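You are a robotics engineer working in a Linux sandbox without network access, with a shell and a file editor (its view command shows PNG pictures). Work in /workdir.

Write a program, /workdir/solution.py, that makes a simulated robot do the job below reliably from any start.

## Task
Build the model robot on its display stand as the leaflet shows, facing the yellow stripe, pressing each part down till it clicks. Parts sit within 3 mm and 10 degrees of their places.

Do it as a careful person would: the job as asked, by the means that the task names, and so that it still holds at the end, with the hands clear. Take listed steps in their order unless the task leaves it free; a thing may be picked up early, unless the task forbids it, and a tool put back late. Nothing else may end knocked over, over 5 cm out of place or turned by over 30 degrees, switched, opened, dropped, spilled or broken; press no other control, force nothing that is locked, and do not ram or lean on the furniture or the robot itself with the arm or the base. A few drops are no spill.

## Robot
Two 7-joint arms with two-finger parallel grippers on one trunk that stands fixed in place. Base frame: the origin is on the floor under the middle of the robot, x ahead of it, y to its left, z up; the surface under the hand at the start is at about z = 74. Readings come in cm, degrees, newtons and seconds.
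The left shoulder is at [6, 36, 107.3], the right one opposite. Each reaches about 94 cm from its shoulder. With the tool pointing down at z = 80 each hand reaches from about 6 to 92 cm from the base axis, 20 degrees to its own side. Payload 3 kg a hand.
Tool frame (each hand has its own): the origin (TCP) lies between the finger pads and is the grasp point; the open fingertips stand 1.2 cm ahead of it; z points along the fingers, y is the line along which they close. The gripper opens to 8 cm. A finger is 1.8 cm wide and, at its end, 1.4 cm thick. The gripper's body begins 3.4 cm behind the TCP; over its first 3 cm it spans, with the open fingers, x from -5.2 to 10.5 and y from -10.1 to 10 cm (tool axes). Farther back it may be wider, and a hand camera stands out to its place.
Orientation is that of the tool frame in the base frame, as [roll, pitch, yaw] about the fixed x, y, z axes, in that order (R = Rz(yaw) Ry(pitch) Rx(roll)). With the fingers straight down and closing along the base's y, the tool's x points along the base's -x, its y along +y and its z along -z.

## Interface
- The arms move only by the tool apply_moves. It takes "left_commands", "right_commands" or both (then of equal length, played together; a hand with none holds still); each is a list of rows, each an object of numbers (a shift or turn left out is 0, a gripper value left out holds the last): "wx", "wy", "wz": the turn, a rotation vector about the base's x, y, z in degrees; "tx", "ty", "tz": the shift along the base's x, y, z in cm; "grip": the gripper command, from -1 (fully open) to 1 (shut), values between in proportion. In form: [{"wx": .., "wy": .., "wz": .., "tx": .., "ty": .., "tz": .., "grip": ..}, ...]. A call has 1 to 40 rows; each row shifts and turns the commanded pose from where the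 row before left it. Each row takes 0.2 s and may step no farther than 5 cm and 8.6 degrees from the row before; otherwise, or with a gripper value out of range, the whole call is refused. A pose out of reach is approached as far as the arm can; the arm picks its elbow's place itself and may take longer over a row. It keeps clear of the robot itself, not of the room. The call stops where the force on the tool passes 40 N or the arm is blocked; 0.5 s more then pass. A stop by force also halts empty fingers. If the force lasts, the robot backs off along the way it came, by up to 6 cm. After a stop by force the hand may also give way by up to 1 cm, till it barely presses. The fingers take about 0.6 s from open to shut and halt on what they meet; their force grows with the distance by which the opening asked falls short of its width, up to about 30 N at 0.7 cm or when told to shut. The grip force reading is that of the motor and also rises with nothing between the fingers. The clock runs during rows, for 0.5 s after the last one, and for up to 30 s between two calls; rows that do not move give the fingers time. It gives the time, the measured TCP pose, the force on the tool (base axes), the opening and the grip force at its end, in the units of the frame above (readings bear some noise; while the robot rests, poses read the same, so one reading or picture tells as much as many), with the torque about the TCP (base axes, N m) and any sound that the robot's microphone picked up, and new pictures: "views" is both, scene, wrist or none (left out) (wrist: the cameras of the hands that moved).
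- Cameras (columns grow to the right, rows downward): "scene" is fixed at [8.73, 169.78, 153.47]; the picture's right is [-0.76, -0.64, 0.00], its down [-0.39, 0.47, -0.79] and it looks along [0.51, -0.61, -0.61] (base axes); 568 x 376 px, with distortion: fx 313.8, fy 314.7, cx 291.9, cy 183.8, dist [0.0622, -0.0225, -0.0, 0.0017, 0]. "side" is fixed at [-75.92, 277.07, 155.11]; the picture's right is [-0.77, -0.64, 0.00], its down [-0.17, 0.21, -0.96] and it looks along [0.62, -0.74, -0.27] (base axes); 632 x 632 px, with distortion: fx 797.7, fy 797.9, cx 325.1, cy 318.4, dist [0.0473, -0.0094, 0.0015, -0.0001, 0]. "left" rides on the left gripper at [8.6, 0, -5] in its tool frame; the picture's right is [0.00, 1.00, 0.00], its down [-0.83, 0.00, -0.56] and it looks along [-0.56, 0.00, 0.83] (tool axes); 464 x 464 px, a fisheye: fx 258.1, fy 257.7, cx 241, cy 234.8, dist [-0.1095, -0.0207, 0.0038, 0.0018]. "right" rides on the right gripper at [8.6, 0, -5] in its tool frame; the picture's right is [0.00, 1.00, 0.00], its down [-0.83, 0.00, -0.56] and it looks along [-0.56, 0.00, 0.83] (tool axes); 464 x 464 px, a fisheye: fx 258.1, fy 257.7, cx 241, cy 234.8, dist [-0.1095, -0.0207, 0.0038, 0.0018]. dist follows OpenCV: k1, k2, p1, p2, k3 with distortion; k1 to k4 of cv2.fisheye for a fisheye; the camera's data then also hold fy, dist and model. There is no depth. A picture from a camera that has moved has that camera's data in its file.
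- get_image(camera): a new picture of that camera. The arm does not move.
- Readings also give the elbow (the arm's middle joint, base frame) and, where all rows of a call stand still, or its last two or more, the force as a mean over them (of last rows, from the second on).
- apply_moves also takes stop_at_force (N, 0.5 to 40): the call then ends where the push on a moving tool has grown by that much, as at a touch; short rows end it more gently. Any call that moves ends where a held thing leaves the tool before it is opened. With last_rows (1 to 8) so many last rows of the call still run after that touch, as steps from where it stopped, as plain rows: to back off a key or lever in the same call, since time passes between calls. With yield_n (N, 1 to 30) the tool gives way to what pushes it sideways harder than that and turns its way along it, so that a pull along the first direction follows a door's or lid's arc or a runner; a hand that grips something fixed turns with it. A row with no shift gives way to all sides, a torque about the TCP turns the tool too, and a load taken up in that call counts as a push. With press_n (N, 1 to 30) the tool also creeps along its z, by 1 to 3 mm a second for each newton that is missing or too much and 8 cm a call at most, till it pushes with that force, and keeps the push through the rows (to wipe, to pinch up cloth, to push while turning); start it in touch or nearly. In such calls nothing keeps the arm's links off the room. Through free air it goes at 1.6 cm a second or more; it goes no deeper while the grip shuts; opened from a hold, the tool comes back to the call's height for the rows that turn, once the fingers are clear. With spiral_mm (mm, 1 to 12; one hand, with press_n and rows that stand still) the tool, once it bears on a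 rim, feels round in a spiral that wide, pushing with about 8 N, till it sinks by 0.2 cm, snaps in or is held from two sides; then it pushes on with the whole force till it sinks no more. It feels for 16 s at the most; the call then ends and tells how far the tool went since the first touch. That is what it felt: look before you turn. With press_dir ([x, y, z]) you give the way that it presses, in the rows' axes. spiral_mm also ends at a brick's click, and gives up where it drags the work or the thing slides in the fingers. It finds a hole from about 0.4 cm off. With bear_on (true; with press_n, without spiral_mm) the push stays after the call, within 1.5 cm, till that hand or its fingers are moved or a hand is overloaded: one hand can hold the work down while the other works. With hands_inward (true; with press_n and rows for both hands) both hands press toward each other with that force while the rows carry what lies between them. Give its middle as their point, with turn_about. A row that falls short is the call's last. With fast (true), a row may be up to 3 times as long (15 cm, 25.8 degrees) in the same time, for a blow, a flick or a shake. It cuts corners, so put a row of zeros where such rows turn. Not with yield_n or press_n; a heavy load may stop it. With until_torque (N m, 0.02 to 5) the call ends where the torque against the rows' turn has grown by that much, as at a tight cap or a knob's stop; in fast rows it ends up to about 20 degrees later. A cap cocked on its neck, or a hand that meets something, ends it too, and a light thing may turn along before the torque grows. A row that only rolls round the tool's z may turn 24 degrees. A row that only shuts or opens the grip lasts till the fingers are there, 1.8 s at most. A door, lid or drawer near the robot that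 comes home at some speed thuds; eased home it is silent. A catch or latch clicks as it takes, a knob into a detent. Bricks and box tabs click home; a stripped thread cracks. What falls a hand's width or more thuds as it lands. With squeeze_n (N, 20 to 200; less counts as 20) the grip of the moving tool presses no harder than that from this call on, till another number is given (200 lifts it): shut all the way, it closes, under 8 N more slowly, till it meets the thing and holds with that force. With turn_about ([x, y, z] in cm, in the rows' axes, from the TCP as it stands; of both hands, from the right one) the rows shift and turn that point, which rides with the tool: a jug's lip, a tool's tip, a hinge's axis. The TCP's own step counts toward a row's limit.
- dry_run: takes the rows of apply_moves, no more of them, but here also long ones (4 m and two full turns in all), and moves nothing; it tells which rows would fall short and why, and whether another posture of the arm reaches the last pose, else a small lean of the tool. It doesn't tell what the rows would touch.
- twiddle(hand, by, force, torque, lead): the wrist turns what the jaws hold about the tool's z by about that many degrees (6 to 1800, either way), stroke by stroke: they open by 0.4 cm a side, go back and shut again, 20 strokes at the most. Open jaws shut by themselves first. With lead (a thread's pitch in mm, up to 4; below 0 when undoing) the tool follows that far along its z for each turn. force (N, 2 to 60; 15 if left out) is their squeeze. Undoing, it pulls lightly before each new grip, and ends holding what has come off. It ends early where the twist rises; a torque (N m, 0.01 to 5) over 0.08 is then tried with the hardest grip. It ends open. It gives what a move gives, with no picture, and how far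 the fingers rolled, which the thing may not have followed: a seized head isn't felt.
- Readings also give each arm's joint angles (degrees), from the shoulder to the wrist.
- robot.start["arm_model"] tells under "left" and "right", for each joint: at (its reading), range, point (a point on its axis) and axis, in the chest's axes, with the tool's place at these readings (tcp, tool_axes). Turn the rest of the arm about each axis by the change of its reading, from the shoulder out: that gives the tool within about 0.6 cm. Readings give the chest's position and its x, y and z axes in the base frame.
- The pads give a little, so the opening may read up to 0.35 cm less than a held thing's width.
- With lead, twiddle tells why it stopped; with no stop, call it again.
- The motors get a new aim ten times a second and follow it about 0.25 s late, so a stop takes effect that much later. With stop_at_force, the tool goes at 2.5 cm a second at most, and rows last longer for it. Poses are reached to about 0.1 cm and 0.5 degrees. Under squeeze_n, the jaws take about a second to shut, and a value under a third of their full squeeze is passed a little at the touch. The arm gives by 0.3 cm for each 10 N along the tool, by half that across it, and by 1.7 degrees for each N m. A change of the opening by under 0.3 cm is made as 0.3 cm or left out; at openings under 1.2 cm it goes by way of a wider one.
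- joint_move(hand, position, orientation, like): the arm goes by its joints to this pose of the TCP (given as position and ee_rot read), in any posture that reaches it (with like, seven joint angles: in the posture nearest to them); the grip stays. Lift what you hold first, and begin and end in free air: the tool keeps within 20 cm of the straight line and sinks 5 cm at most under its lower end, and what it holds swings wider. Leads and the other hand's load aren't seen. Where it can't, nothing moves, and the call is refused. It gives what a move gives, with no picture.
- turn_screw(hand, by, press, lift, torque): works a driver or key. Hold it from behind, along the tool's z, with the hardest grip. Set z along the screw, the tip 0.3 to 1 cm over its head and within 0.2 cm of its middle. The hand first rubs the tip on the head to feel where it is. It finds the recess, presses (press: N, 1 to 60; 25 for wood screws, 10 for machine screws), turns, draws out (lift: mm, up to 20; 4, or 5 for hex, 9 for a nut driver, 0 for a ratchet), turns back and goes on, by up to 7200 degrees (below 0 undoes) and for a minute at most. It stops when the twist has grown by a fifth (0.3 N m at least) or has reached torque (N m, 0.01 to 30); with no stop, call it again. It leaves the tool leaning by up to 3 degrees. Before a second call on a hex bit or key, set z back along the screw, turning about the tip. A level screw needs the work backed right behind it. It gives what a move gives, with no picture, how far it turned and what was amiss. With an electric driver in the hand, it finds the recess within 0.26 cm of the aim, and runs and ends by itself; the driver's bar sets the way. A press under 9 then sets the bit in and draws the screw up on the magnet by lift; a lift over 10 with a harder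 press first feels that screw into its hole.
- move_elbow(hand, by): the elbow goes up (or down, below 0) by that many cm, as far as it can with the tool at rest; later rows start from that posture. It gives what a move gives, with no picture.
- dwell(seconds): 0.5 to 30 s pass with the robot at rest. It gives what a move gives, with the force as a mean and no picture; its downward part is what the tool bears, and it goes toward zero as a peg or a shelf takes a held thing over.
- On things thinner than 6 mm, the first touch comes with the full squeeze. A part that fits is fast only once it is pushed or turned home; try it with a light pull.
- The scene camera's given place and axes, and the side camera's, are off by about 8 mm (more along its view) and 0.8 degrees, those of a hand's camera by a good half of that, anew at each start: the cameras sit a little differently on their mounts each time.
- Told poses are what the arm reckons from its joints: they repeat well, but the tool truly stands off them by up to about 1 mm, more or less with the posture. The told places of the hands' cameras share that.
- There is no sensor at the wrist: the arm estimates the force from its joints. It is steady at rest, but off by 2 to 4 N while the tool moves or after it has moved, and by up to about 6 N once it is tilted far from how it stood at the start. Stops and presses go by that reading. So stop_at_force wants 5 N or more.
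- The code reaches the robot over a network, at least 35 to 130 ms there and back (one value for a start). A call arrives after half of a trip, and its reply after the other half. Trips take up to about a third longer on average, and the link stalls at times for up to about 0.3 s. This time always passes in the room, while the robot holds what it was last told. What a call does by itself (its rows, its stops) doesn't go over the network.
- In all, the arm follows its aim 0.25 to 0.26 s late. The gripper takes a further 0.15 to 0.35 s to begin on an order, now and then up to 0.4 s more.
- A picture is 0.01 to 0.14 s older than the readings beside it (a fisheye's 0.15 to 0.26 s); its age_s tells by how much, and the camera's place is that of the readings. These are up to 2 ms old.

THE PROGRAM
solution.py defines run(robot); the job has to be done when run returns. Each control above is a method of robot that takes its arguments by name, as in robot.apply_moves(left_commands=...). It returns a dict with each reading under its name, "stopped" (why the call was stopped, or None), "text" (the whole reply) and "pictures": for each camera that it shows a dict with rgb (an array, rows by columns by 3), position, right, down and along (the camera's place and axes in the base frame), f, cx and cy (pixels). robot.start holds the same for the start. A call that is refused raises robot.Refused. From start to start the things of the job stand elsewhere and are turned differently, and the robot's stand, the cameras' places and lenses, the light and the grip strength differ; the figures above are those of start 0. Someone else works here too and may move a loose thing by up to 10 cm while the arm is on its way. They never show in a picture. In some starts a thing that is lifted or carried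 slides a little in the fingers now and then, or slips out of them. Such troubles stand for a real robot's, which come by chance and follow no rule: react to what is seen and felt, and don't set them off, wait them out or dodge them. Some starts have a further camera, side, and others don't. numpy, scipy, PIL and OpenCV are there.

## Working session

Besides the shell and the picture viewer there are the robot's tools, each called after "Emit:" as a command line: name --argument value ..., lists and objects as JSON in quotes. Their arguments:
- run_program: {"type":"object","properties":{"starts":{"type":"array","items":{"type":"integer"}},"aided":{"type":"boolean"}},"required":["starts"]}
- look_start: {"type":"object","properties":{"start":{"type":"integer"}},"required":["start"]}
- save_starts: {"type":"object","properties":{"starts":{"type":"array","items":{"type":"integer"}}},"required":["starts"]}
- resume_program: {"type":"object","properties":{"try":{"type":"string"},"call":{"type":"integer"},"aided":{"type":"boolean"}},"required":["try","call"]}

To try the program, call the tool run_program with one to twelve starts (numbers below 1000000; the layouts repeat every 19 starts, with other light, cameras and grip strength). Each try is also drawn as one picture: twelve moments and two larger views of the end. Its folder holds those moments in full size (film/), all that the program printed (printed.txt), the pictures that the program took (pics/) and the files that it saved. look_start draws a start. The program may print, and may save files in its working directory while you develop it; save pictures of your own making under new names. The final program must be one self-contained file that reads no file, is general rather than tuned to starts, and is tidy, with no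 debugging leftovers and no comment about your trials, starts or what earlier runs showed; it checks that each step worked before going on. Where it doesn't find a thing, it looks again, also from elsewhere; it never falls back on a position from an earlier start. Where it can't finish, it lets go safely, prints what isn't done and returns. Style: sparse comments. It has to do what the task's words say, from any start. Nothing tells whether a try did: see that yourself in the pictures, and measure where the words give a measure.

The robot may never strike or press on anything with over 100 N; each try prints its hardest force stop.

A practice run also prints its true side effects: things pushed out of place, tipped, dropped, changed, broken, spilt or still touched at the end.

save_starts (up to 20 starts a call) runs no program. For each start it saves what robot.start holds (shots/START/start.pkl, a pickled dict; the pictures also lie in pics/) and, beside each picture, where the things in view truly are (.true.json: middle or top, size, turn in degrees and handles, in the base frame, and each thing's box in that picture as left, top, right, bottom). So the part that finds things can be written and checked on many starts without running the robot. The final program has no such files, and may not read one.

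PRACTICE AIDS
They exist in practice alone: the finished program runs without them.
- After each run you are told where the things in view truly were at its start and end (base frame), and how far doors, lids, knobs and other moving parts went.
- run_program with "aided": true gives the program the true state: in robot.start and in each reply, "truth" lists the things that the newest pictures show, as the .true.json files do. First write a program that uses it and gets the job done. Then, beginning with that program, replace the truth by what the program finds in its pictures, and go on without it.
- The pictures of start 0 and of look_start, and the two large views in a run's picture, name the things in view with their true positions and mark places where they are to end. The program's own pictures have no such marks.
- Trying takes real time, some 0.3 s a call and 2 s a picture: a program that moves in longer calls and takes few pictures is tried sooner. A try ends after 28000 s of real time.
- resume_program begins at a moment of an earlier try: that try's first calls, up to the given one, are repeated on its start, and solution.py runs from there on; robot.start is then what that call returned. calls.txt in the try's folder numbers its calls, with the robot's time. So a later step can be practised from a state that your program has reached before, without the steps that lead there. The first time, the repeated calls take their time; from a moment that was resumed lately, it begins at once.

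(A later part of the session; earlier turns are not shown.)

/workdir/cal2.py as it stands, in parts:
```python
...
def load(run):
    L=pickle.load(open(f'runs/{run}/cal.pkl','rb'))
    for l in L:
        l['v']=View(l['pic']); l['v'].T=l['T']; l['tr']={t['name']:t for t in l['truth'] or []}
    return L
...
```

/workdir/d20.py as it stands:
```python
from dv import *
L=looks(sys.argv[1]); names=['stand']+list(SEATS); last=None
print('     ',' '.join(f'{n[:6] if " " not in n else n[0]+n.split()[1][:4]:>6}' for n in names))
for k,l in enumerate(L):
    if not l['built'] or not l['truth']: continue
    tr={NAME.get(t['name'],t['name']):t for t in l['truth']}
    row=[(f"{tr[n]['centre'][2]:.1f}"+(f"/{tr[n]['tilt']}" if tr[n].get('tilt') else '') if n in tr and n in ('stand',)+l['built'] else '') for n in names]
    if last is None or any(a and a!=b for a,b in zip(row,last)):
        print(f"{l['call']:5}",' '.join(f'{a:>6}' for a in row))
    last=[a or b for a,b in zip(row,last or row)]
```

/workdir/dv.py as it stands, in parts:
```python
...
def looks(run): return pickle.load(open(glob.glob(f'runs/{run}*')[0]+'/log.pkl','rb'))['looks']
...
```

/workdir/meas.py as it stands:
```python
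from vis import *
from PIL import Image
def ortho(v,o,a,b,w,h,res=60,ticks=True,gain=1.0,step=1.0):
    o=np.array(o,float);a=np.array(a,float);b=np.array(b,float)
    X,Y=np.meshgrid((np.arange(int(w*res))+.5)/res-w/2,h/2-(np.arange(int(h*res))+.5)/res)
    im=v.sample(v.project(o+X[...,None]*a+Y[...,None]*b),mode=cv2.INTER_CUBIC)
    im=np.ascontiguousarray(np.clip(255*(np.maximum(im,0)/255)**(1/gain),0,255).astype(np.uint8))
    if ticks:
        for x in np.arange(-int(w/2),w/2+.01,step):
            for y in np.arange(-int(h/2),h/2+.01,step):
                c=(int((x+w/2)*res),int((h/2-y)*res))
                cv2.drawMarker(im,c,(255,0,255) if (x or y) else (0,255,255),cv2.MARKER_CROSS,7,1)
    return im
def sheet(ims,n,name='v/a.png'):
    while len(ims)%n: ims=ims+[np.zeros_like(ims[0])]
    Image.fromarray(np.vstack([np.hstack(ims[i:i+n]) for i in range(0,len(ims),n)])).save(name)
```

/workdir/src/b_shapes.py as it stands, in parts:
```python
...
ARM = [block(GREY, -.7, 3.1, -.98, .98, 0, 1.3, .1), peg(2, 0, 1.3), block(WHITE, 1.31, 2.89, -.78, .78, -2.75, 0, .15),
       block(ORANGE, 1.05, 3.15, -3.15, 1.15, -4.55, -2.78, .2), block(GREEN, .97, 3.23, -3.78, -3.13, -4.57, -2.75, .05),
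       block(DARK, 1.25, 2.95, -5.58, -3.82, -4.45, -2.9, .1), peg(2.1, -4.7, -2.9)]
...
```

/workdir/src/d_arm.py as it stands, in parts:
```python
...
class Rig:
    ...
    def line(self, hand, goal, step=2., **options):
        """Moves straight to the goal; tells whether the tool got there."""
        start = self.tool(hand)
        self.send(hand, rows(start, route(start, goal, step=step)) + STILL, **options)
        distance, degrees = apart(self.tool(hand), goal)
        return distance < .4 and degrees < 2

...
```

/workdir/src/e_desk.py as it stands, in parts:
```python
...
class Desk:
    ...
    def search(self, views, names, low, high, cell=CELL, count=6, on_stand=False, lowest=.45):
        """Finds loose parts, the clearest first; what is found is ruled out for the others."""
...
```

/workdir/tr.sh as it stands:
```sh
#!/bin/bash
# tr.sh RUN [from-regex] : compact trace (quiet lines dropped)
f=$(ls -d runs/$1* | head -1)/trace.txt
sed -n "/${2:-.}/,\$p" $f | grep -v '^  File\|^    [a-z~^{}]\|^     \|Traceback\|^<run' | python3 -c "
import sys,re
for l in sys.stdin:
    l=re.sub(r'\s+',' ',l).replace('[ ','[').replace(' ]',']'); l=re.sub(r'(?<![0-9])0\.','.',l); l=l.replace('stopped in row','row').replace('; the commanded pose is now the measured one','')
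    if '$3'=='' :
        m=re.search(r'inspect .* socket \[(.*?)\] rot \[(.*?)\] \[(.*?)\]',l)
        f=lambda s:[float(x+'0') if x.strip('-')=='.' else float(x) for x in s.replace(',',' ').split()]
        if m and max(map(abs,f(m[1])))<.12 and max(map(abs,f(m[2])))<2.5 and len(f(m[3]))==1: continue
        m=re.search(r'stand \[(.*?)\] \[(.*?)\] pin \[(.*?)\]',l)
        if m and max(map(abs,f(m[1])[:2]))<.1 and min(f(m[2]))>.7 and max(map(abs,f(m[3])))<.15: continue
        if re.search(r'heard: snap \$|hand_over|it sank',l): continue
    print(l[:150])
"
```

```bash
cd /workdir; for s in 39 40 41 42 44 45 46 47; do echo == $s; ./tr.sh 019_start$s BACKPACK | grep -v 'search\|rungs\|reposture\|plan ' | cut -c1-100 | head -13; done
```

```text
== 39
[320] BACKPACK t 475 cpu 65 
[336] seized left close x [. 1. .75] [. -1. .] w 3.74 3.76 like [.95] 
[350] seized right close x [. . 3.5] [. -. -1.] w 3.74 3.72 like [.78] 
[360] inspect right [60] socket [-.08 .05 .03] rot [-. -1.6 -.1] [.69, .63, .68, .69, .33, .37, .52]
[363] inspect right [61] socket [.01 .01 -.] rot [-.2 .6 .2] [.64, .58, .57, .65, .33, .51, .53] 
[372] bear 4 at [-.03 -.01 .64] F [-2. 1. 5.] n 4 
[377] bear 9 at [.03 .09 .44] F [-3. . 10.] n 5 
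[387] bear 4 at [.09 .32 .85] F [5. -1. 6.] n 6 
[396] bear 4 at [. .36 .78] F [5. -1. 5.] n 5 
[403] bear 4 at [-.06 .34 .75] F [6. 1. 5.] n 5 
[410] bear 4 at [-.11 .17 .83] F [2. . 5.] n 4 
[418] bear 4 at [-.05 .12 .83] F [4. 1. 5.] n 4 
[425] bear 4 at [.06 .09 .85] F [3. -1. 5.] n 4 
== 40
[294] BACKPACK t 439 cpu 71 
[309] seized left close x [. 1. .75] [. -1. .] w 3.74 3.74 like [.94] 
[314] inspect left [59] socket [.04 .03 -.05] rot [-.1 3.6 .] [.88] 
[317] STOP row 22 (left hand): the held thing left the tool 
[317] heard: thud 
[317] TROUBLE the right hand did not arrive [.88] 
[319] TROUBLE the backpack slipped out of the left hand [.88] 
[344] seized right close x [. 1.25 .75] [-. -1. .] w 3.74 3.74 like [.76] 
[357] seized left close x [. . 3.25] [. -. -1.] w 3.74 3.73 like [.75] 
[361] inspect left [69, 70] socket [. .04 -.13] rot [. -.2 .2] [.78] 
[380] bear 4 at [.05 .1 .57] F [-2. -1. 6.] n 6 
[382] bear 9 at [.06 .1 .53] F [-3. -. 9.] n 2 
[390] bear 4 at [.1 .05 .7] F [. -. 5.] n 5 
== 41
[283] BACKPACK t 421 cpu 61 
[301] seized left close x [. .92 .53] [. -1. .3] w 3.74 3.75 like [.95] 
[314] seized right close x [. . 3.5] [. -. -1.] w 3.74 3.7 like [.81] 
[324] inspect right [58] socket [-.02 -.02 -.] rot [-.1 -.1 .2] [.7, .61, .69, .7, .43, .31, .53] 
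[326] inspect right [59] socket [-.01 .01 -.01] rot [.1 .2 .] [.69, .52, .67, .69, .4, .45, .46] 
[335] bear 4 at [. .07 .55] F [-2. . 6.] n 6 
[337] bear 9 at [-.02 .08 .51] F [-3. -. 9.] n 2 
[345] bear 4 at [.06 .03 .66] F [-1. 1. 5.] n 4 
[349] bear 9 at [.04 .07 .53] F [-2. 1. 10.] n 4 
[357] bear 4 at [.05 .1 .56] F [-2. 2. 6.] n 6 
[359] bear 9 at [.04 .11 .51] F [-4. 1. 9.] n 2 
[368] bear 4 at [-.09 .1 .76] F [-3. 1. 7.] n 5 
[376] bear 4 at [-.1 .03 .76] F [-2. 1. 6.] n 5 
== 42
[256] BACKPACK t 395 cpu 65 
[273] seized left close x [. 1. .75] [-. -1. .] w 3.74 3.75 like [.87] 
[275] inspect left [47] socket [. -. .02] rot [.4 -.6 -.3] [.65, .66, .65, .64, -.03, .66, .27] 
[287] seized right close x [. . 3.5] [. -. -1.] w 3.74 3.7 like [.75] 
[291] no way left [58.86 35.82 102.89] 1s 
[300] stand [.02 -.01 -.09] [.66] pin [.04 -.06 -.] 
[303] inspect right [54] socket [.04 .03 .01] rot [. .8 -.1] [.67, .67, .52, .66, .32, .52, .5] 
[303] stand [-.02 -. .04] [.57] pin [-. -.02 -.01] 
[310] bear 4 at [-.04 .02 .67] F [. -. 5.] n 4 
[314] bear 9 at [-.04 .07 .56] F [-. -1. 10.] n 4 
[322] bear 4 at [.02 .06 .65] F [-1. . 5.] n 5 
[326] bear 9 at [.04 .06 .52] F [-1. 1. 10.] n 4 
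[336] bear 4 at [.06 .17 .59] F [-1. -1. 7.] n 6 
== 44
[269] BACKPACK t 437 cpu 62 
[284] seized left close x [-. 1.25 .75] [-. -1. .] w 3.74 3.75 like [.89] 
[289] inspect left [53] socket [-.02 -.02 -.13] rot [. -3.1 -.2] [.82] 
[294] inspect left [54, 55] socket [.05 -.01 .11] rot [-.2 2.6 .2] [.79] 
[299] seized right close x [. . 3.25] [. -. -1.] w 3.74 3.7 like [.79] 
[311] inspect right [59] socket [. -.02 .03] rot [.1 -.2 .] [.63, .63, .64, .63, .38, .45, .62] 
[322] bear 4 at [-.04 .02 .54] F [-2. . 6.] n 6 
[324] bear 9 at [-.03 .04 .52] F [-1. . 9.] n 2 
[334] bear 4 at [.06 .05 .66] F [-. 2. 6.] n 6 
[335] bear 9 at [.06 .05 .65] F [-2. 1. 10.] n 1 
[344] bear 4 at [.08 .16 .76] F [-2. . 7.] n 5 
[353] bear 4 at [-.06 .12 .71] F [-2. 1. 6.] n 5 
[362] bear 4 at [-.07 .02 .69] F [-1. -. 6.] n 5 
== 45
[405] BACKPACK t 712 cpu 122 
[422] seized left close x [-. 1. .75] [. -1. .] w 3.74 3.75 like [.86] 
[439] seized right close x [. . 3.5] [. -. -1.] w 3.74 3.7 like [.78] 
[443] no way left [43.28 40.42 103.19] 1s 
[452] inspect right [82] socket [-.11 .05 .01] rot [-.2 -2.8 .] [.72] 
[455] inspect right [83] socket [.12 -.03 .04] rot [.2 2.5 -.1] [.67, .55, .57, .69, .38, .44, .52] 
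[465] bear 4 at [.04 .06 .58] F [. -1. 5.] n 5 
[468] bear 9 at [-.02 .09 .5] F [-1. -2. 10.] n 3 
[477] bear 4 at [.1 .08 .67] F [. . 5.] n 5 
[481] bear 9 at [.08 .12 .5] F [1. . 10.] n 4 
[494] bear 4 at [.03 .68 .53] F [7. -1. 5.] n 10 
[497] bear 9 at [.01 .7 .49] F [4. -2. 10.] n 3 
[512] bear 4 at [-.13 .74 .54] F [6. -2. 8.] n 12 
== 46
[303] BACKPACK t 502 cpu 74 
[316] STOP row 6 (left hand): the force on the tool changed by as much as was asked; the commanded p
[317] TROUBLE the left hand did not get hold of the backpack [.34, .33, .28, .04, .18, -.01, .18, .8
[330] STOP row 5 (left hand): the force on the tool changed by as much as was asked; the commanded p
[331] TROUBLE the left hand did not get hold of the backpack [-.02, -.07, .17, .15, -.04, .03, .0, .
[351] STOP row 2 (left hand): the force on the tool passed its limit at 44 N (the readings are from 
[352] TROUBLE the left hand did not get hold of the backpack [.06, .07, .08, .09, .09, -.0, .1, .97]
[376] seized left close z [. .75 2.28] [-. -1. -.] w 4.56 4.54 like [.83] 
[389] seized right close x [. -.02 4.91] [. .3 -1.] w 3.35 3.25 like [.88] 
[410] bear 4 at [.02 -.04 .71] F [-1. -1. 5.] n 5 
[420] bear 4 at [.07 -.01 .71] F [-3. . 6.] n 6 
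[426] bear 4 at [.06 .1 .78] F [-2. -2. 5.] n 5 
[435] bear 4 at [-.08 . .72] F [-3. -2. 5.] n 5 
== 47
[284] BACKPACK t 460 cpu 59 
[298] seized left close x [. 1. .75] [. -1. .] w 3.74 3.74 like [1.01] 
[312] seized right close x [. . 3.5] [. -. -1.] w 3.74 3.71 like [.81] 
[316] no way left [53.49 41.37 102.53] 1s 
[328] inspect right [59] socket [-.01 . .03] rot [.2 -1.3 -.1] [.66, .61, .67, .66, .33, .54, .52] 
[336] bear 4 at [-.03 .03 .64] F [-. -1. 5.] n 5 
[338] bear 9 at [-.02 .05 .63] F [-1. -2. 9.] n 2 
[347] bear 4 at [.05 .04 .57] F [-2. . 5.] n 5 
[351] bear 9 at [.02 .06 .46] F [-2. . 11.] n 4 
[360] bear 4 at [.02 .09 .61] F [-2. -. 5.] n 5 
[364] bear 9 at [.01 .12 .49] F [-3. -1. 10.] n 4 
[372] bear 4 at [-. .18 .65] F [-1. -2. 6.] n 5 
[374] bear 9 at [.01 .2 .63] F [-1. -4. 10.] n 2 Traceback (most recent call last):
  File "<string>", line 12, in <module>
    print(l[:150])
    ~~~~~^^^^^^^^^
BrokenPipeError: [Errno 32] Broken pipe
Traceback (most recent call last):
  File "<string>", line 12, in <module>
    print(l[:150])
    ~~~~~^^^^^^^^^
BrokenPipeError: [Errno 32] Broken pipe
Traceback (most recent call last):
  File "<string>", line 12, in <module>
    print(l[:150])
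    ~~~~~^^^^^^^^^
BrokenPipeError: [Errno 32] Broken pipe
```

```bash
cd /workdir; for s in 015_start19 015_start20 015_start22 015_start26 014_start19; do echo == $s; ./tr.sh $s BACKPACK 2>/dev/null | sed '/GREEN ARM/,$d' | grep -v 'search\|rungs\|reposture\|plan \|inspect' | cut -c1-170 | head -9; done; for s in 39 45 47 44; do echo == $s; ./tr.sh 019_start$s BACKPACK | sed '/GREEN ARM/,$d' > /tmp/o; grep -c 'bear 4' /tmp/o; tail -6 /tmp/o | cut -c1-150; done
```

```text
== 015_start19
== 015_start20
[222] BACKPACK t 420 cpu 75 
[236] seized left close x [. 1.25 2.] [-. -1. .] w 3.74 3.7 like [.97] 
[249] seized right close x [. .25 4.75] [. -. -1.] w 3.33 3.23 like [.74] 
[259] stand [-.04 -.02 -.03] [.67] pin [.05 .04 .] 
[260] STOP row 9 (right hand): the force on the tool changed by as much as was asked; the commanded pose now l 
[260] TROUBLE the backpack meets something on its way down [.67] 
[264] stand [.03 .01 .05] [.65] pin [.03 -.03 -.01] 
[265] STOP row 9 (right hand): the force on the tool changed by as much as was asked; the commanded pose now l 
[265] TROUBLE the backpack meets something on its way down [.65] 
== 015_start22
[200] BACKPACK t 376 cpu 52 
[215] seized left close x [. 1.24 1.74] [. -1. .3] w 3.74 3.73 like [.92] 
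[229] seized right close x [. .25 4.75] [. -. -1.] w 3.33 3.23 like [.82] 
[244] press 8 at [.02 .02 .55] F0 -.4 F [.6, .5, 6.8] 
[245] press 8 spiral_mm at [-.08 .27 .4] F0 6.8 F [1.9, -1.7, -3.1] 
[246] press 18 at [-.07 .45 .08] F0 -3.1 F [-1.5, -4.2, 17.5] 
== 015_start26
[205] BACKPACK t 393 cpu 59 
[221] seized left close x [. 1.25 2.] [. -1. .] w 3.74 3.7 like [.99] 
[235] seized right close x [. .25 4.75] [. -. -1.] w 3.33 3.26 like [.8] 
[239] no way left [37.05 38.33 102.73] 1s 
[250] stand [-.01 .02 .16] [.7] pin [-. . .02] 
[252] press 8 at [-.05 .06 .85] F0 1.0 F [.2, -3.8, 8.9] 
[253] press 8 spiral_mm at [-.33 .58 .3] F0 8.9 F [3.7, -2.9, 6.5] 
[254] press 18 at [-.35 .66 .04] F0 6.5 F [4.0, -3.5, 16.5] 
== 014_start19
== 39
41
[837] bear 9 at [.09 .24 .37] F [2. 2. 10.] n 2 
[849] bear 4 at [.05 .19 .41] F [2. 1. 5.] n 8 
[852] bear 9 at [.06 .25 .33] F [2. 1. 10.] n 3 
[855] heard: snap, snap 
[855] bear 30 at [.01 .04 .09] F [-4. -2. 16.] snap, snap n 3 
[855] rungs -.01|2,0,12 ; -.03|1,0,13 ; -.24|-4,-2,16 
== 45
58
[1209] plan left seat 9.0 tilt 14 0s 
[1212] stand [. .01 .06] [.88] pin [.24 .04 .04] 
[1214] stand [-. .01 -.01] [.99] pin [.25 .05 .03] 
[1227] bear 4 at [-.01 .03 .32] F [-1. 1. 6.] n 9 
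[1236] bear 30 at [.03 .12 -.11] F [-4. 2. 18.] snap n 9 
[1236] rungs -.00|-1,-0,8 ; -.02|-1,0,9 ; -.10|-2,1,12 ; -.13|-3,1,14 ; -.15|-3,2,16 ; -.19|-4,2,17 ; -.25|-4,3,18 ; -.26|-4,4,19 ; -.43|-4,2,18 
== 47
286
[3330] stand [-. .01 .6] [.79] pin [.32 .04 -.] 
[3332] inspect left [110] socket [-.01 -.02 -.03] rot [.3 .9 -.2] [.53, .53, .3, .53, .46, .29, .22] 
[3332] stand [.02 -.04 .09] [.8] pin [.37 .05 .01] 
[3350] bear 4 at [.01 -.09 .14] F [. . 6.] n 13 
[3363] bear 30 at [.01 -.07 -.37] F [-2. 2. 17.] snap n 13 
[3363] rungs -.01|-1,-0,8 ; -.11|1,0,8 ; -.12|-0,0,8 ; -.12|-1,0,10 ; -.16|-1,0,12 ; -.16|-1,0,12 ; -.20|-1,1,14 ; -.24|-1,0,15 ; -.24|-1,1,16 ; -.26|
== 44
269
[3170] poke 
[3174] stand [-. .02 .07] [.65] pin [.31 -.04 -.01] 
[3187] bear 4 at [-.09 -. 14.83] F [-2. -1. 5.] n 11 
[3197] bear 30 at [-.09 .03 14.81] F [-5. -1. 33.] n 10 
[3197] rungs .00|-3,-1,8 ; -.01|-3,-1,10 ; -.01|-4,-1,13 ; -.01|-5,-1,15 ; -.01|-2,-1,19 ; -.01|-4,-0,21 ; -.02|-3,-0,23 ; -.01|-5,-2,26 ; -.02|-4,-1,
[3199] poke 
```

```bash
cd /workdir; for s in 39 45 47 44; do echo == $s; ./tr.sh 019_start$s '\] HEAD' | sed '/BEACON/,$d' > /tmp/o; grep -c 'bear 4' /tmp/o; grep -v 'search\|rungs\|reposture\|plan ' /tmp/o | head -16 | cut -c1-110; done
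```

```text
== 39
286
[1004] HEAD t 1244 cpu 103 
[1021] seized right close x [. -. 2.] [. -. -1.] w 3.18 3.0 like [1.03] 
[1026] stand [.05 . -.04] [.65] pin [.32 -.04 .] 
[1028] stand [.01 -.01 .07] [.66] pin [.31 -.02 -.02] 
[1036] bear 4 at [.09 -.03 .75] F [1. -2. 7.] n 4 
[1045] bear 4 at [.13 .11 .76] F [-1. -. 6.] n 5 
[1053] bear 4 at [.04 .1 .67] F [1. -1. 5.] n 4 
[1058] bear 9 at [-.03 .13 .44] F [-2. -2. 9.] n 5 
[1067] bear 4 at [-.07 .17 .67] F [1. -2. 5.] n 5 
[1069] bear 9 at [-.08 .19 .67] F [. -3. 10.] n 2 
[1078] bear 4 at [-.14 -.02 .75] F [-. -1. 6.] n 5 
[1087] bear 4 at [-.05 -.06 .76] F [-2. -3. 7.] n 5 
[1095] bear 4 at [.05 -.07 .75] F [. -2. 6.] n 4 
[1104] bear 4 at [.19 .16 .75] F [3. -3. 5.] n 5 
[1113] bear 4 at [-.03 .22 .7] F [-2. -3. 5.] n 5 
[1122] bear 4 at [-.22 .19 .74] F [-1. -. 6.] n 5 
== 45
57
[1423] HEAD t 1980 cpu 199 
[1441] seized right close x [-. -.03 2.06] [. .3 -1.] w 3.18 3.0 like [1.12] 
[1446] stand [.05 -.01 -.12] [.7] pin [.21 -.02 -.] 
[1448] stand [. -. .1] [.72] pin [.22 -.02 -.] 
[1457] bear 4 at [-.09 -.03 .71] F [-. -1. 7.] n 5 
[1466] bear 4 at [.01 .01 .6] F [. -1. 5.] n 6 
[1470] bear 9 at [-.02 .01 .49] F [-1. -1. 10.] n 4 
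[1479] bear 4 at [.07 .11 .75] F [. -1. 6.] n 5 
[1488] bear 4 at [-.17 .08 .76] F [. -2. 5.] n 5 
[1497] bear 4 at [-.09 .02 .72] F [. -2. 6.] n 5 
[1505] bear 4 at [-.06 -.08 .7] F [1. -1. 5.] n 5 
[1514] bear 4 at [.03 -.06 .72] F [-. 1. 5.] n 5 
[1522] bear 4 at [.18 .1 .78] F [-. -2. 6.] n 5 
[1530] bear 4 at [-.03 .17 .78] F [1. -1. 5.] n 4 
[1537] bear 4 at [-.14 .13 .76] F [. -. 5.] n 4 
[1546] bear 4 at [-.17 -.04 .76] F [-. -1. 6.] n 5 
== 47
349
[3523] HEAD t 4028 cpu 156 
[3541] seized right close x [-. -. 2.] [. -. -1.] w 3.18 2.93 like [1.17] 
[3546] stand [.05 .04 -.05] [.68] pin [.36 -. .02] 
[3548] stand [.02 .01 .04] [.67] pin [.36 .01 -.01] 
[3558] bear 4 at [-.01 .05 .54] F [-1. -1. 6.] n 6 
[3561] bear 9 at [.01 .09 .43] F [-4. -2. 9.] n 3 
[3572] bear 4 at [.05 .07 .49] F [-1. 1. 8.] n 8 
[3574] bear 9 at [.01 .07 .44] F [-. -. 9.] n 2 
[3583] bear 4 at [.01 .14 .67] F [-1. -2. 5.] n 5 
[3586] bear 9 at [.01 .14 .66] F [-3. -3. 10.] n 3 
[3596] bear 4 at [-.07 .11 .67] F [-1. -1. 6.] n 6 
[3597] bear 9 at [-.07 .13 .67] F [-2. -1. 10.] n 1 
[3605] bear 4 at [-.12 -.01 .69] F [-1. -1. 5.] n 5 
[3608] bear 9 at [-.13 .02 .68] F [-3. -2. 10.] n 3 
[3619] bear 4 at [-.09 -.02 .67] F [1. -. 8.] n 7 
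[3620] bear 9 at [-.08 -.01 .67] F [1. . 10.] n 1 
== 44
361
[3347] HEAD t 3892 cpu 171 
[3358] no way right [54.68 -57.42 81.37] 1s 
[3366] seized right close x [-. -. 2.75] [. -. -1.] w 3.18 2.89 like [1.18] 
[3372] stand [-.01 .01 .3] [.61] pin [.3 -.04 .03] 
[3375] stand [.01 -. -.02] [.62] pin [.32 -.05 .] 
[3383] bear 4 at [.02 .02 .6] F [-1. -1. 5.] n 4 
[3387] bear 9 at [.02 .04 .41] F [-1. -1. 10.] n 4 
[3396] bear 4 at [.07 .04 .65] F [1. 1. 5.] n 5 
[3399] bear 9 at [.04 .04 .41] F [1. 1. 9.] n 3 
[3407] bear 4 at [.04 .09 .62] F [-1. -2. 8.] n 6 
[3408] bear 9 at [.05 .08 .62] F [-1. -2. 10.] n 1 
[3417] bear 4 at [-.06 .14 .67] F [. -. 5.] n 5 
[3418] bear 9 at [-.05 .15 .66] F [-1. -1. 9.] n 1 
[3425] bear 4 at [-.12 .07 .7] F [-1. -2. 6.] n 5 
[3427] bear 9 at [-.14 .08 .69] F [-1. -4. 10.] n 2 
[3434] bear 4 at [-.07 -.12 .72] F [1. -1. 5.] n 4 
```

```bash
cd /workdir; for s in 015_start20 015_start22 015_start26 016_start26; do echo == $s; ./tr.sh $s '\] HEAD' v 2>/dev/null | sed '/BEACON/,$d' | grep -v 'search\|rungs\|reposture\|plan \|inspect\|stand' | cut -c1-170 | head -9; done; echo; ./tr.sh 019_start39 '\] HEAD' | sed '/BEACON/,$d' | tail -12 | cut -c1-250; ./tr.sh 019_start47 '\] HEAD' | tail -8 | cut -c1-250; grep -h 'pop' runs/019*/trace.txt | wc -l; for s in 38 39 40 41 42 44 45 46 47; do echo $s $(grep 'heard:.*pop' runs/019_start$s/trace.txt | head -3 | tr -s ' ' | tr '\n' ' '); done
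```

```text
== 015_start20
== 015_start22
[345] HEAD t 651 cpu 87 
[361] seized right close x [. -. 2.] [-. -. -1.] w 3.18 3.0 like [1.07] 
[370] press 8 at [.02 .03 .6] F0 -.7 F [.7, .4, 6.3] 
[371] STOP row 8 (right hand): it sank and bears again, or is held from two sides; the commanded pose is now t 
[371] heard: snap 
[371] press 8 spiral_mm at [-.21 .39 .39] F0 6.3 F [-2.0, -.8, -1.8] 
== 015_start26
[332] HEAD t 639 cpu 76 
[347] seized right close x [. -.03 2.06] [. .3 -1.] w 3.18 3.0 like [1.12] 
[358] press 8 at [-.06 .05 .8] F0 2.7 F [1.6, -3.5, 7.9] 
[359] press 8 spiral_mm at [-.03 .32 .38] F0 7.9 F [-1.0, -2.9, 8.7] 
[360] heard: snap, snap 
[360] press 18 at [-.05 .18 .08] F0 8.7 F [-5.7, -5.6, 18.3] 
== 016_start26

[3865] plan right lay 14.1 tilt 44 1s 
[3865] lay 
[3878] search [140, 141] head missing [] best .83 off {'head': .2} 2s 
[3881] reposture right 43 -> 0 
[3889] seized left close x [. -.53 1.94] [-. .7 -.7] w 3.18 3.0 like [.89] 
[3891] plan left seat 2.4 tilt 43 0s 
[3894] stand [-.07 .05 -.06] [.6] pin [.1 -.08 -.03] 
[3897] stand [-.02 -.01 -.15] [.51] pin [.12 -.06 -.05] 
[3906] bear 4 at [.04 -. .59] F [2. 2. 5.] n 7 
[3912] bear 9 at [.06 -.04 .32] F [1. 2. 11.] n 6 
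[3916] bear 30 at [.04 -.06 .02] F [2. 1. 12.] snap n 4 
[3916] rungs -.07|-1,3,13 ; -.08|1,2,13 ; -.11|0,1,15 ; -.30|2,1,12 
[7436] bear 4 at [-.1 -.06 .6] F [-1. -2. 6.] n 8 
[7438] bear 9 at [-.1 -.06 .6] F [-1. -2. 9.] n 2 
[7450] bear 4 at [.01 -.13 .57] F [. . 5.] n 8 
[7457] bear 9 at [-. -.09 .31] F [-1. -. 10.] n 7 
[7462] bear 30 at [-.02 -.07 .01] F [-1. . 13.] snap n 5 
[7462] rungs .00|-1,-0,11 ; -.04|-2,-0,12 ; -.08|-2,-1,14 ; -.08|-2,-1,14 ; -.30|-1,0,13 
[7465] TROUBLE the head could not be fitted (None) [.54] 
[7468] reposture right 29 -> 4 
10
38
39 [801] heard: pop [4009] heard: snap, pop [4065] heard: snap, pop
40 [1066] heard: pop
41
42 [1183] heard: pop
44 [3342] heard: snap, pop
45
46 [981] heard: pop
47
```

```bash
cd /workdir; export OMP_NUM_THREADS=1; cat > d36.py <<'E'
import re,sys,numpy as np,cv2
def probes(run,a,b):
    s=open(f'runs/{run}/trace.txt').read(); s=s[s.index(a):]; s=s[:s.index(b)] if b in s else s
    return [(int(m[1]),int(m[2]),*map(float,m[3].split()),*map(float,m[4].split())) for m in re.finditer(r'\[(\d+)\]\s+bear (\d+) at \[(.*?)\] F \[(.*?)\]',s)]
ims=[]
for run,a,b in[('019_start39','] HEAD','BEACON'),('019_start44','] HEAD','BEACON'),('019_start47','] HEAD','BEACON'),('019_start47','] BACKPACK','GREEN ARM'),('019_start44','] BACKPACK','GREEN ARM'),('019_start41','] BACKPACK','GREEN ARM')]:
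    P=np.array(probes(run,a,b)); im=np.full((400,400,3),255,np.uint8)
    for k in range(-4,5): cv2.line(im,(200+k*40,0),(200+k*40,400),(220,)*3); cv2.line(im,(0,200+k*40),(400,200+k*40),(220,)*3)
    for c,n,x,y,z,*F in P[np.argsort(-P[:,4])]:
        col=cv2.applyColorMap(np.uint8([[np.clip((z-.3)/.5,0,1)*255]]),cv2.COLORMAP_JET)[0,0].tolist()
        cv2.circle(im,(int(200+x*400),int(200-y*400)),4,col,-1)
    cv2.putText(im,run+a,(5,15),0,.5,(0,0,0)); ims.append(im)
cv2.imwrite('v/a.png',np.vstack([np.hstack(ims[:3]),np.hstack(ims[3:])]))
E
python3 d36.py
```

```text
(no output)
```

View /workdir/v/a.png

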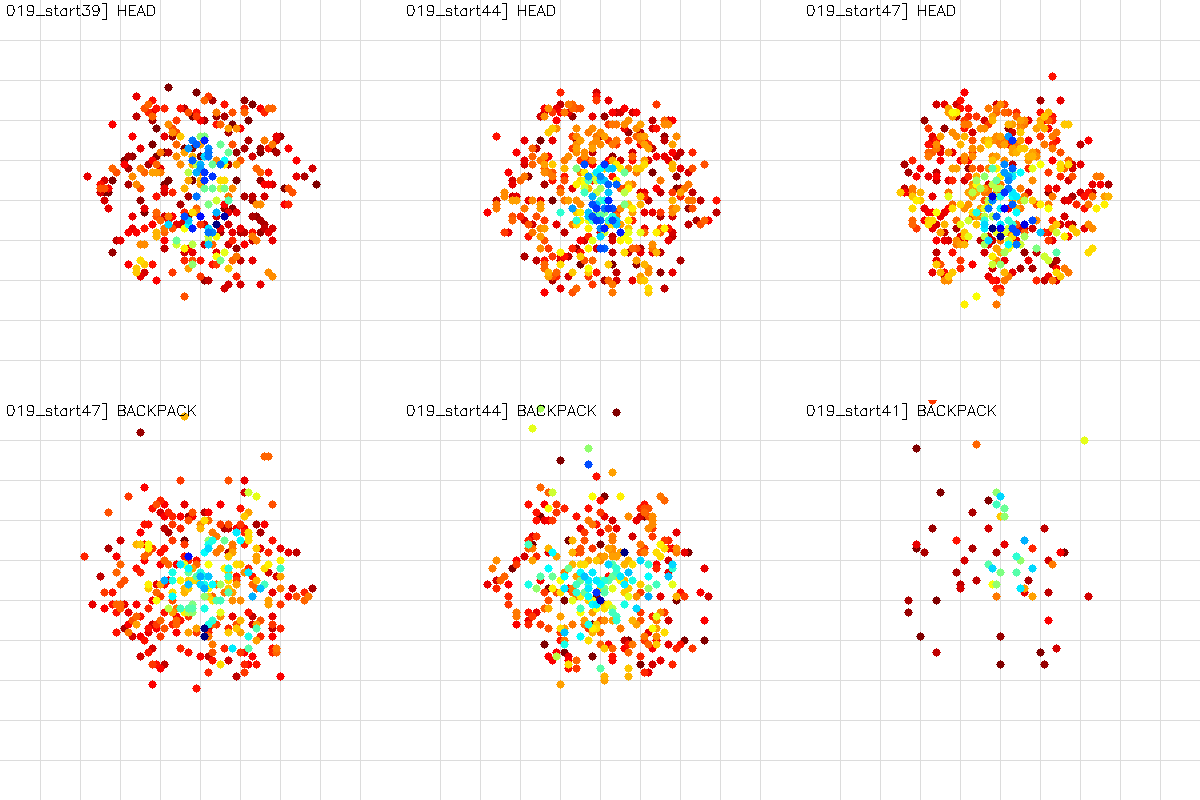

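```bash
cd /workdir; export OMP_NUM_THREADS=1; cat > d37.py <<'E'
import re,sys,glob,collections,numpy as np
out=collections.defaultdict(list)
for f in sorted(glob.glob(f'runs/{sys.argv[1]}*/trace.txt')):
    part=None; seq=[]
    for l in open(f):
        if m:=re.match(r'\[\d+\] ([A-Z ]+) t \d',l):
            part=m[1]; seq=[]; out[part].append((f.split('start')[1].split('/')[0],seq))
        elif 'poke' in l: seq.append('poke')
        elif m:=re.search(r'bear (\d+) at \[(.*?)\] F \[(.*?)\](.*?) n ',l):
            z=float(m[2].split()[2]); n=int(m[1]); seq.append((' ' if n<5 else '>')+(f'{z*100:.0f}' if n<20 else f'[{z*100:.0f}@{float(m[3].split()[2]):.0f}{m[4].replace(" ","").replace("snap","S").replace("pop","P")}]'))
for p,v in out.items():
    if p not in sys.argv[2:]: print(p,'|'.join(f'{s}:'+''.join(q[:14]) for s,q in v))
E
python3 d37.py 019 HEAD BACKPACK; ./tr.sh 019_start39 BEACON | grep -v 'search\|reposture\|inspect\|bear [4-9] ' | cut -c1-330
```

```text
GREEN LEG 38: 7>[-5@19S]|39: 17>[5@23S]|40: 14>[-1@19S]|41: 17>[6@19S]|42: 12>[1@19S]|43: 19>[4@17S]|44: 16>[-0@21S]|45: 15>[4@21S]|46: 18>[5@23S]|47: 16>[5@20S]
RED LEG 38: 21>[8@21S]|39: 20>[8@21S]|40: 17>[6@23S]|41: 12>[-0@18S]|42: 14>[5@15S]|43: 14>[1@17S]|44: 13>[1@23S]|45: 16>[2@19S]|46: 19>[6@14S]|47: 15>[1@20S]
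WAIST 38: 65>64 70 74 73 15>[4@14S]|39: 17>[6@13S]|40: 11>[-2@21S]|41: 16>[3@17S]|42: 17>[2@17S]|43: 15>[2@17S]|44: 17>[6@16S]|45: 70 63>13>[1@22S]|46: 16>[3@19S]|47: 15>[1@19S]
CHEST 38: 21>[7@19S]|39: 19>[6@20S]|40: 15>[5@22S]|41: 11>[-3@20S]|42: 18>[5@22S]|43:|44: 13>[1@21S]|45: 14>[3@23S]|46: 22>[9@19S]|47: 17>[4@22S]
GREEN ARM 39: 60>11>[-1@23S]|44: 5>[-8@15S]|45: 98 18>[8@20S]|47: 21>[4@18S]
RED ARM 39: 19>[7@18S]|44: 11>[0@16S,P]|45: 18>[9@21S]|47: 13>[3@18S]
BEACON 39: 41>8>[-12@25S,P]
GREEN GUARD 39: 20>[7@17S,P]
RED GUARD 39: 23>[11@18S]
SHIELD 39: 73 76 75 75 18>[19@19S]
MALLET 39: 63>63 67>65 70>70 73 73 73 14>[14@23S]
[3919] BEACON t 4138 cpu 169 
[3936] seized right close x [.26 .97 .5] [-.3 -1. .] w 1.6 1.42 like [.92] 
[3938] plan right lay 20.4 tilt 4 11s 
[3938] lay 
[3964] seized right close x [.23 .85 1.53] [-.3 -.9 -.3] w 1.6 1.4 like [.83] 
[3966] plan right seat 7.6 tilt 74 2s 
[3969] stand [.06 -.08 .18] [.88] pin [.19 -.06 -.03] 
[3971] stand [.03 .02 -.12] [.84] pin [.18 -.08 -.01] 
[4009] heard: snap, pop 
[4009] bear 30 at [-.07 .06 -.12] F [-1. -2. 25.] snap, pop n 15 
[4009] rungs .00|-1,0,10 ; -.01|-1,0,12 ; -.01|-1,0,12 ; -.04|-1,-0,13 ; -.05|-1,-0,14 ; -.07|-0,-1,16 ; -.08|-1,-2,16 ; -.11|-1,-0,19 ; -.11|-1,-0,19
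[4012] GREEN GUARD t 4303 cpu 205 
[4029] seized right close y [. . 2.] [-. -. -1.] w 2.94 2.95 like [1.15] 
[4031] plan right seat 1.5 tilt 1 3s 
[4037] brace -1.0 [-5.92 .42 14.56] [.6 -.6 -.5] 1.1 look 161 off 12 
[4038] stand [-.14 .02 .2] [.8] pin [.16 -.04 .07] 
[4041] stand [-.01 .01 -.02] [.76] pin [.19 -.06 .03] 
[4065] heard: snap, pop 
[4065] bear 30 at [-.02 .05 .07] F [-3. -. 17.] snap, pop n 7 
[4065] rungs .00|-1,-0,6 -.01|0,0,2 ; .00|-2,-1,8 -.02|0,0,4 ; -.01|-0,-2,10 -.01|-0,-1,7 ; -.01|-3,-2,12 -.02|-0,-1,8 ; -.02|-1,-2,14 -.03|1,-1,10 ; 
[4070] RED GUARD t 4396 cpu 217 
[4086] seized left close y [. . 1.75] [. -. -1.] w 2.94 2.96 like [1.2] 
[4088] plan left seat 1.6 tilt 0 3s 
[4094] brace -1.0 [6.43 . 15.3] [-1. . -.3] 1.1 look 168 off 8 
[4095] stand [.18 .01 .46] [.78] pin [.16 -.01 .04] 
[4098] stand [. . -.] [.79] pin [.16 -.04 .02] 
[4120] bear 30 at [.04 .03 .11] F [-2. 2. 18.] snap n 8 
[4120] rungs -.01|1,3,7 -.09|1,0,-1 ; -.01|0,2,7 -.12|2,-1,1 ; -.01|-1,3,8 -.13|2,-1,4 ; -.02|0,2,9 -.14|2,-1,6 ; -.02|-2,3,12 -.14|2,-1,6 ; -.03|-1,2
[4125] SHIELD t 4480 cpu 229 
[4141] seized right close x [. .5 .5] [-. -1. .] w 1.54 1.56 like [1.05] 
[4143] plan right pass 11.3 tilt 45 3s 
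[4154] seized left close y [-. -1.3 3.25] [. . -1.] w .4 .42 like [.81] 
[4161] plan left seat 4.8 tilt 1 2s 
[4167] brace 1.0 [6.94 -3.49 5.46] [-1. . -.1] 2.0 look 180 off 10 
[4168] stand [-.15 .04 .01] [.9] pin [.14 .02 .02] 
[4243] bear 30 at [-.04 .14 .19] F [-2. 3. 19.] snap n 10 
[4243] rungs .00|-0,0,5 .11|0,-0,-1 ; .00|-0,0,5 .18|0,1,-0 ; .01|0,0,5 .21|-2,1,-2 ; .02|-0,0,6 .31|0,2,-5 ; .03|-0,1,6 .32|0,1,-6 ; .04|-1,1,8 .40|2
[4248] MALLET t 4649 cpu 247 
[4266] seized right close y [1. -. .75] [-1. . .] w 1.36 1.36 like [.81] 
[4268] plan right pass 14.5 tilt 30 15s 
[4279] seized left close x [. 1.17 6.27] [. .3 -1.] w 1.56 1.52 like [.02] 
[4285] plan left seat 6.9 tilt 15 6s 
[4291] brace 1.0 [-6. -6.04 5.88] [. 1. -.1] 1.1 look 192 off 139 
[4292] stand [.08 .05 .18] [.91] pin [.21 .01 -.02] 
[4295] stand [.01 .02 -.07] [.85] pin [.19 -.04 -.] 
[4385] bear 30 at [.13 .07 .14] F [-5. 1. 23.] snap n 10 
[4385] rungs .00|-1,1,6 .10|-1,1,-0 ; .01|-2,1,6 .17|-0,1,-1 ; .03|-2,1,7 .20|-0,1,-3 ; .04|-3,2,11 .23|0,1,-8 ; .06|-3,0,12 .26|1,1,-13 ; .14|-3,1,14
```

```bash
cd /workdir; export OMP_NUM_THREADS=1; grep 'heard\|poke' runs/019_start39/trace.txt | tr -s ' ' | tr '\n' ' '; echo; python3 d20.py 019_start39 | tail -14; python3 - <<'E'
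from dv import *
L=looks('019_start39'); print([t for t in L[-1]['truth'] if 'beacon' in t['name']])
E
grep 'heard\|poke' runs/019_start44/trace.txt | tr -s ' ' | tr '\n' ' '
```

```text
[115] heard: snap [226] heard: snap [268] heard: snap [317] heard: snap [801] heard: pop [855] heard: snap, snap [924] heard: snap [999] heard: snap [3916] heard: snap [4009] heard: snap, pop [4010] heard: snap [4065] heard: snap, pop [4066] heard: snap [4120] heard: snap [4243] heard: snap [4385] heard: snap 
       stand   gleg   rleg  waist  chest backpa   garm   rarm   head beacon  gguar  rguar shield mallet
  124   75.8   80.0                                                                                    
  233          80.0   80.0                                                                             
  278   75.8   80.0   80.0   84.2                                                                      
  326          80.0   80.0   84.2   87.3                                                               
  804   75.8   80.0   80.0   84.3   87.4                                                               
  862   75.8   80.0   80.0   84.2   87.3   88.4                                                        
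  935   75.8   80.0   80.0   84.2   87.3   88.4   86.1                                                 
 1010          80.0   80.0   84.2   87.3   88.4   86.1   86.1                                          
 3926          80.0   80.0   84.2   87.3   88.4   86.1   86.1   90.8                                   
 4019   75.8   80.0   80.0   84.2   87.3   88.4   86.1   86.1   90.7   92.7                            
 4076          80.0   80.0   84.2   87.3   88.4   86.1   86.1   90.7   92.7   89.5                     
 4131          80.0   80.0   84.2   87.3   88.4   86.1   86.1   90.7   92.7   89.5   89.5              
 4255          80.0   80.0   84.2   87.3   88.4   86.1   86.1   90.7   92.7   89.5   89.5   84.5       
[{'name': 'yellow beacon', 'centre': [63.6, 4.8, 92.7], 'size': [1.6, 1.6, 2.0], 'yaw': -111.0, 'tilt': 0, 'foot_top_z': [91.7, 93.7]}]
[110] heard: snap [175] heard: snap [220] heard: snap [266] heard: snap [3140] poke [3170] poke [3170] poke [3199] poke [3262] heard: snap [3342] heard: snap, pop [3343] heard: snap [4504] heard: thud 
```

```bash
cd /workdir; export OMP_NUM_THREADS=1; ./tr.sh 019_start43 CHEST | cut -c1-140 | head -32; ./tr.sh 019_start46 BACKPACK | cut -c1-140 | head -16; ls runs/019_start46/film | head -20
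```

```text
[220] CHEST t 332 cpu 60 
[227] search [43, 44] chest missing [] best .9 off {'chest': .1} 1s 
[236] seized left close y [-. -.2 3.5] [. -. -1.] w 3.55 3.5 like [.89] 
[238] plan left seat .6 tilt 0 0s 
[240] TROUBLE the chest slipped out of the left hand [] 
[247] search [47, 48] chest missing ['chest'] best 0 off {} 1s 
[247] search [47, 48] chest missing ['chest'] best .14 off {} 2s 
[247] survey 
[269] search [49, 50, 51, 52, 53, 54] 10 missing [] best 1.06 off {'chest': .4, 'beacon': 31.8} 40s 
[278] search [55, 56] chest missing ['chest'] best .19 off {} 2s 
[278] search [55, 56] chest missing ['chest'] best .19 off {} 1s 
[278] survey 
[291] reposture left 15 -> 1 
[301] search [57, 58, 59, 60, 61, 62] 10 missing ['chest'] best 1.08 off {'beacon': 32.2} 25s 
[301] survey 
[325] search [63, 64, 65, 66, 67, 68] 10 missing ['chest', 'beacon'] best 1.09 off {} 32s 
[325] survey 
[349] search [69, 70, 71, 72, 73, 74] 10 missing ['chest', 'beacon'] best 1.1 off {'head': .4} 32s 
[349] survey 
[352] reposture right 17 -> 0 
[374] search [75, 76, 77, 78, 79, 80] 10 missing ['chest', 'beacon'] best 1.06 off {} 27s 
[374] survey 
[398] search [81, 82, 83, 84, 85, 86] 10 missing ['beacon'] best 1.09 off {} 34s 
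[407] search [87, 88] chest missing ['chest'] best .19 off {} 1s 
[407] search [87, 88] chest missing ['chest'] best .12 off {} 1s 
[407] TROUBLE the chest is nowhere to be seen [.12, .12, .12] 
[410] reposture left 17 -> 3 
[303] BACKPACK t 502 cpu 74 
[310] search [55, 56] backpack missing [] best .85 off {'backpack': .1} 2s 
[316] STOP row 6 (left hand): the force on the tool changed by as much as was asked; the commanded pose now li 
[317] TROUBLE the left hand did not get hold of the backpack [.34, .33, .28, .04, .18, -.01, .18, .8] 
[324] search [58, 59] backpack missing [] best .89 off {'backpack': .1} 5s 
[330] STOP row 5 (left hand): the force on the tool changed by as much as was asked; the commanded pose now li 
[331] TROUBLE the left hand did not get hold of the backpack [-.02, -.07, .17, .15, -.04, .03, .0, .71] 
[338] search [61, 62] backpack missing ['backpack'] best .8 off {} 9s 
[338] search [61, 62] backpack missing [] best .79 off {'backpack': .1} 6s 
[345] search [63, 64] backpack missing [] best .85 off {'backpack': .1} 9s 
[351] STOP row 2 (left hand): the force on the tool passed its limit at 44 N (the readings are from after the 
[352] TROUBLE the left hand did not get hold of the backpack [.06, .07, .08, .09, .09, -.0, .1, .97] 
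[359] search [66, 67] backpack missing ['backpack'] best .88 off {} 9s 
[359] search [66, 67] backpack missing [] best .88 off {'backpack': .1} 6s 
[362] reposture left 47 -> 1 
[369] search [68, 69] backpack missing [] best .87 off {'backpack': .1} 8s 
00_0s.png
01_49s.png
02_117s.png
03_199s.png
04_288s.png
05_455s.png
06_637s.png
07_919s.png
08_1074s.png
09_1320s.png
10_1541s.png
11_1944s.png
```

```bash
cd /workdir; python3 - <<'E'
import json,glob,collections,numpy as np
D=collections.defaultdict(dict)
for s in range(19):
    things={}
    for f in glob.glob(f'shots/{s}/**/*.true.json',recursive=True):
        j=json.load(open(f)); j=j if isinstance(j,list) else j.get('things',j)
        for t in j: things[t['name']]=t
    if 'robot leaflet' in things: c=np.array(things['robot leaflet']['centre'][:2])-(24.4,-23)
    elif 'display stand' in things: c=np.array(things['display stand']['centre'][:2])-(3.5,0)
    else: continue
    for n,t in things.items():
        if 'centre' in t and 'size' in t and not any(k in n for k in('trimmed','robot','guard','beacon')): D[n][s]=np.r_[np.array(t['centre'][:2])-c,t['centre'][2],t['size'],t.get('yaw',0)]
np.set_printoptions(precision=1,suppress=True,linewidth=170)
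for n,v in D.items():
    a=np.array(list(v.values())); print(n,len(a),'min',a[:,:3].min(0),'max',a[:,:3].max(0),'size',a[0,3:6],'yaw',a[:,6].min(),a[:,6].max())
E
```

```text
blue craft board 9 min [-0.   0.  76.2] max [ 0.   0.  76.2] size [88.  24.   4.5] yaw -90.0 -90.0
display stand 9 min [ 3.5  0.  75.8] max [ 3.5  0.  75.8] size [14.  12.   2.1] yaw -90.0 -90.0
five hundred yen coin 1 min [17.5 29.8 74.5] max [17.5 29.8 74.5] size [2.6 2.6 0.2] yaw 0.0 0.0
fifty yen coin 1 min [18.1 32.9 74.5] max [18.1 32.9 74.5] size [2.1 2.1 0.2] yaw 141.0 141.0
```

```bash
cd /workdir; export OMP_NUM_THREADS=1; cat sv.py; cat > d38.py <<'E'
from dv import *
L=looks(sys.argv[1]); sheet([cv2.imdecode(L[int(i)]['png'],1) for i in sys.argv[2:]],3)
E
python3 d38.py 019_start43 47 55 56; cp v/a.png v/b.png; python3 d38.py 019_start46 55 57 65
```

```text
# sv.py RUN size px n n n  : overlay pictures (size 0 = whole picture)
from dv import *
L=looks(sys.argv[1]); size=float(sys.argv[2]); px=int(sys.argv[3]); ims=[]
for a in sys.argv[4:]:
    n=int(a.rstrip('r').split(':')[0]); l=L[n]; v=lview(l); items=scene(l)
    if size==0: ims.append(cv2.resize(v.rgb.astype(np.uint8),(px,px),interpolation=cv2.INTER_CUBIC)); continue
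    c=None
    if ':' in a:
        k=a.rstrip('r').split(':')[1].replace('_',' ')
        c=l['tools'][l['hand']][:3,3] if k=='tcp' else apply(l['stand'],np.array([0,0,float(k[1:])])) if k[0]=='z' else apply(l['parts'][k],SHAPES[k].middle)
    c=apply(items[0][1],items[0][0].middle) if c is None else c
    items=[(s,T) for s,T in items if norm(apply(T,s.middle)-c)<size+s.radius]
    ims.append(draw(v,items,size,px,centre=c,lines=not a.endswith('r')))
sheet(ims,max(1,min(len(ims),1400//px)))
```

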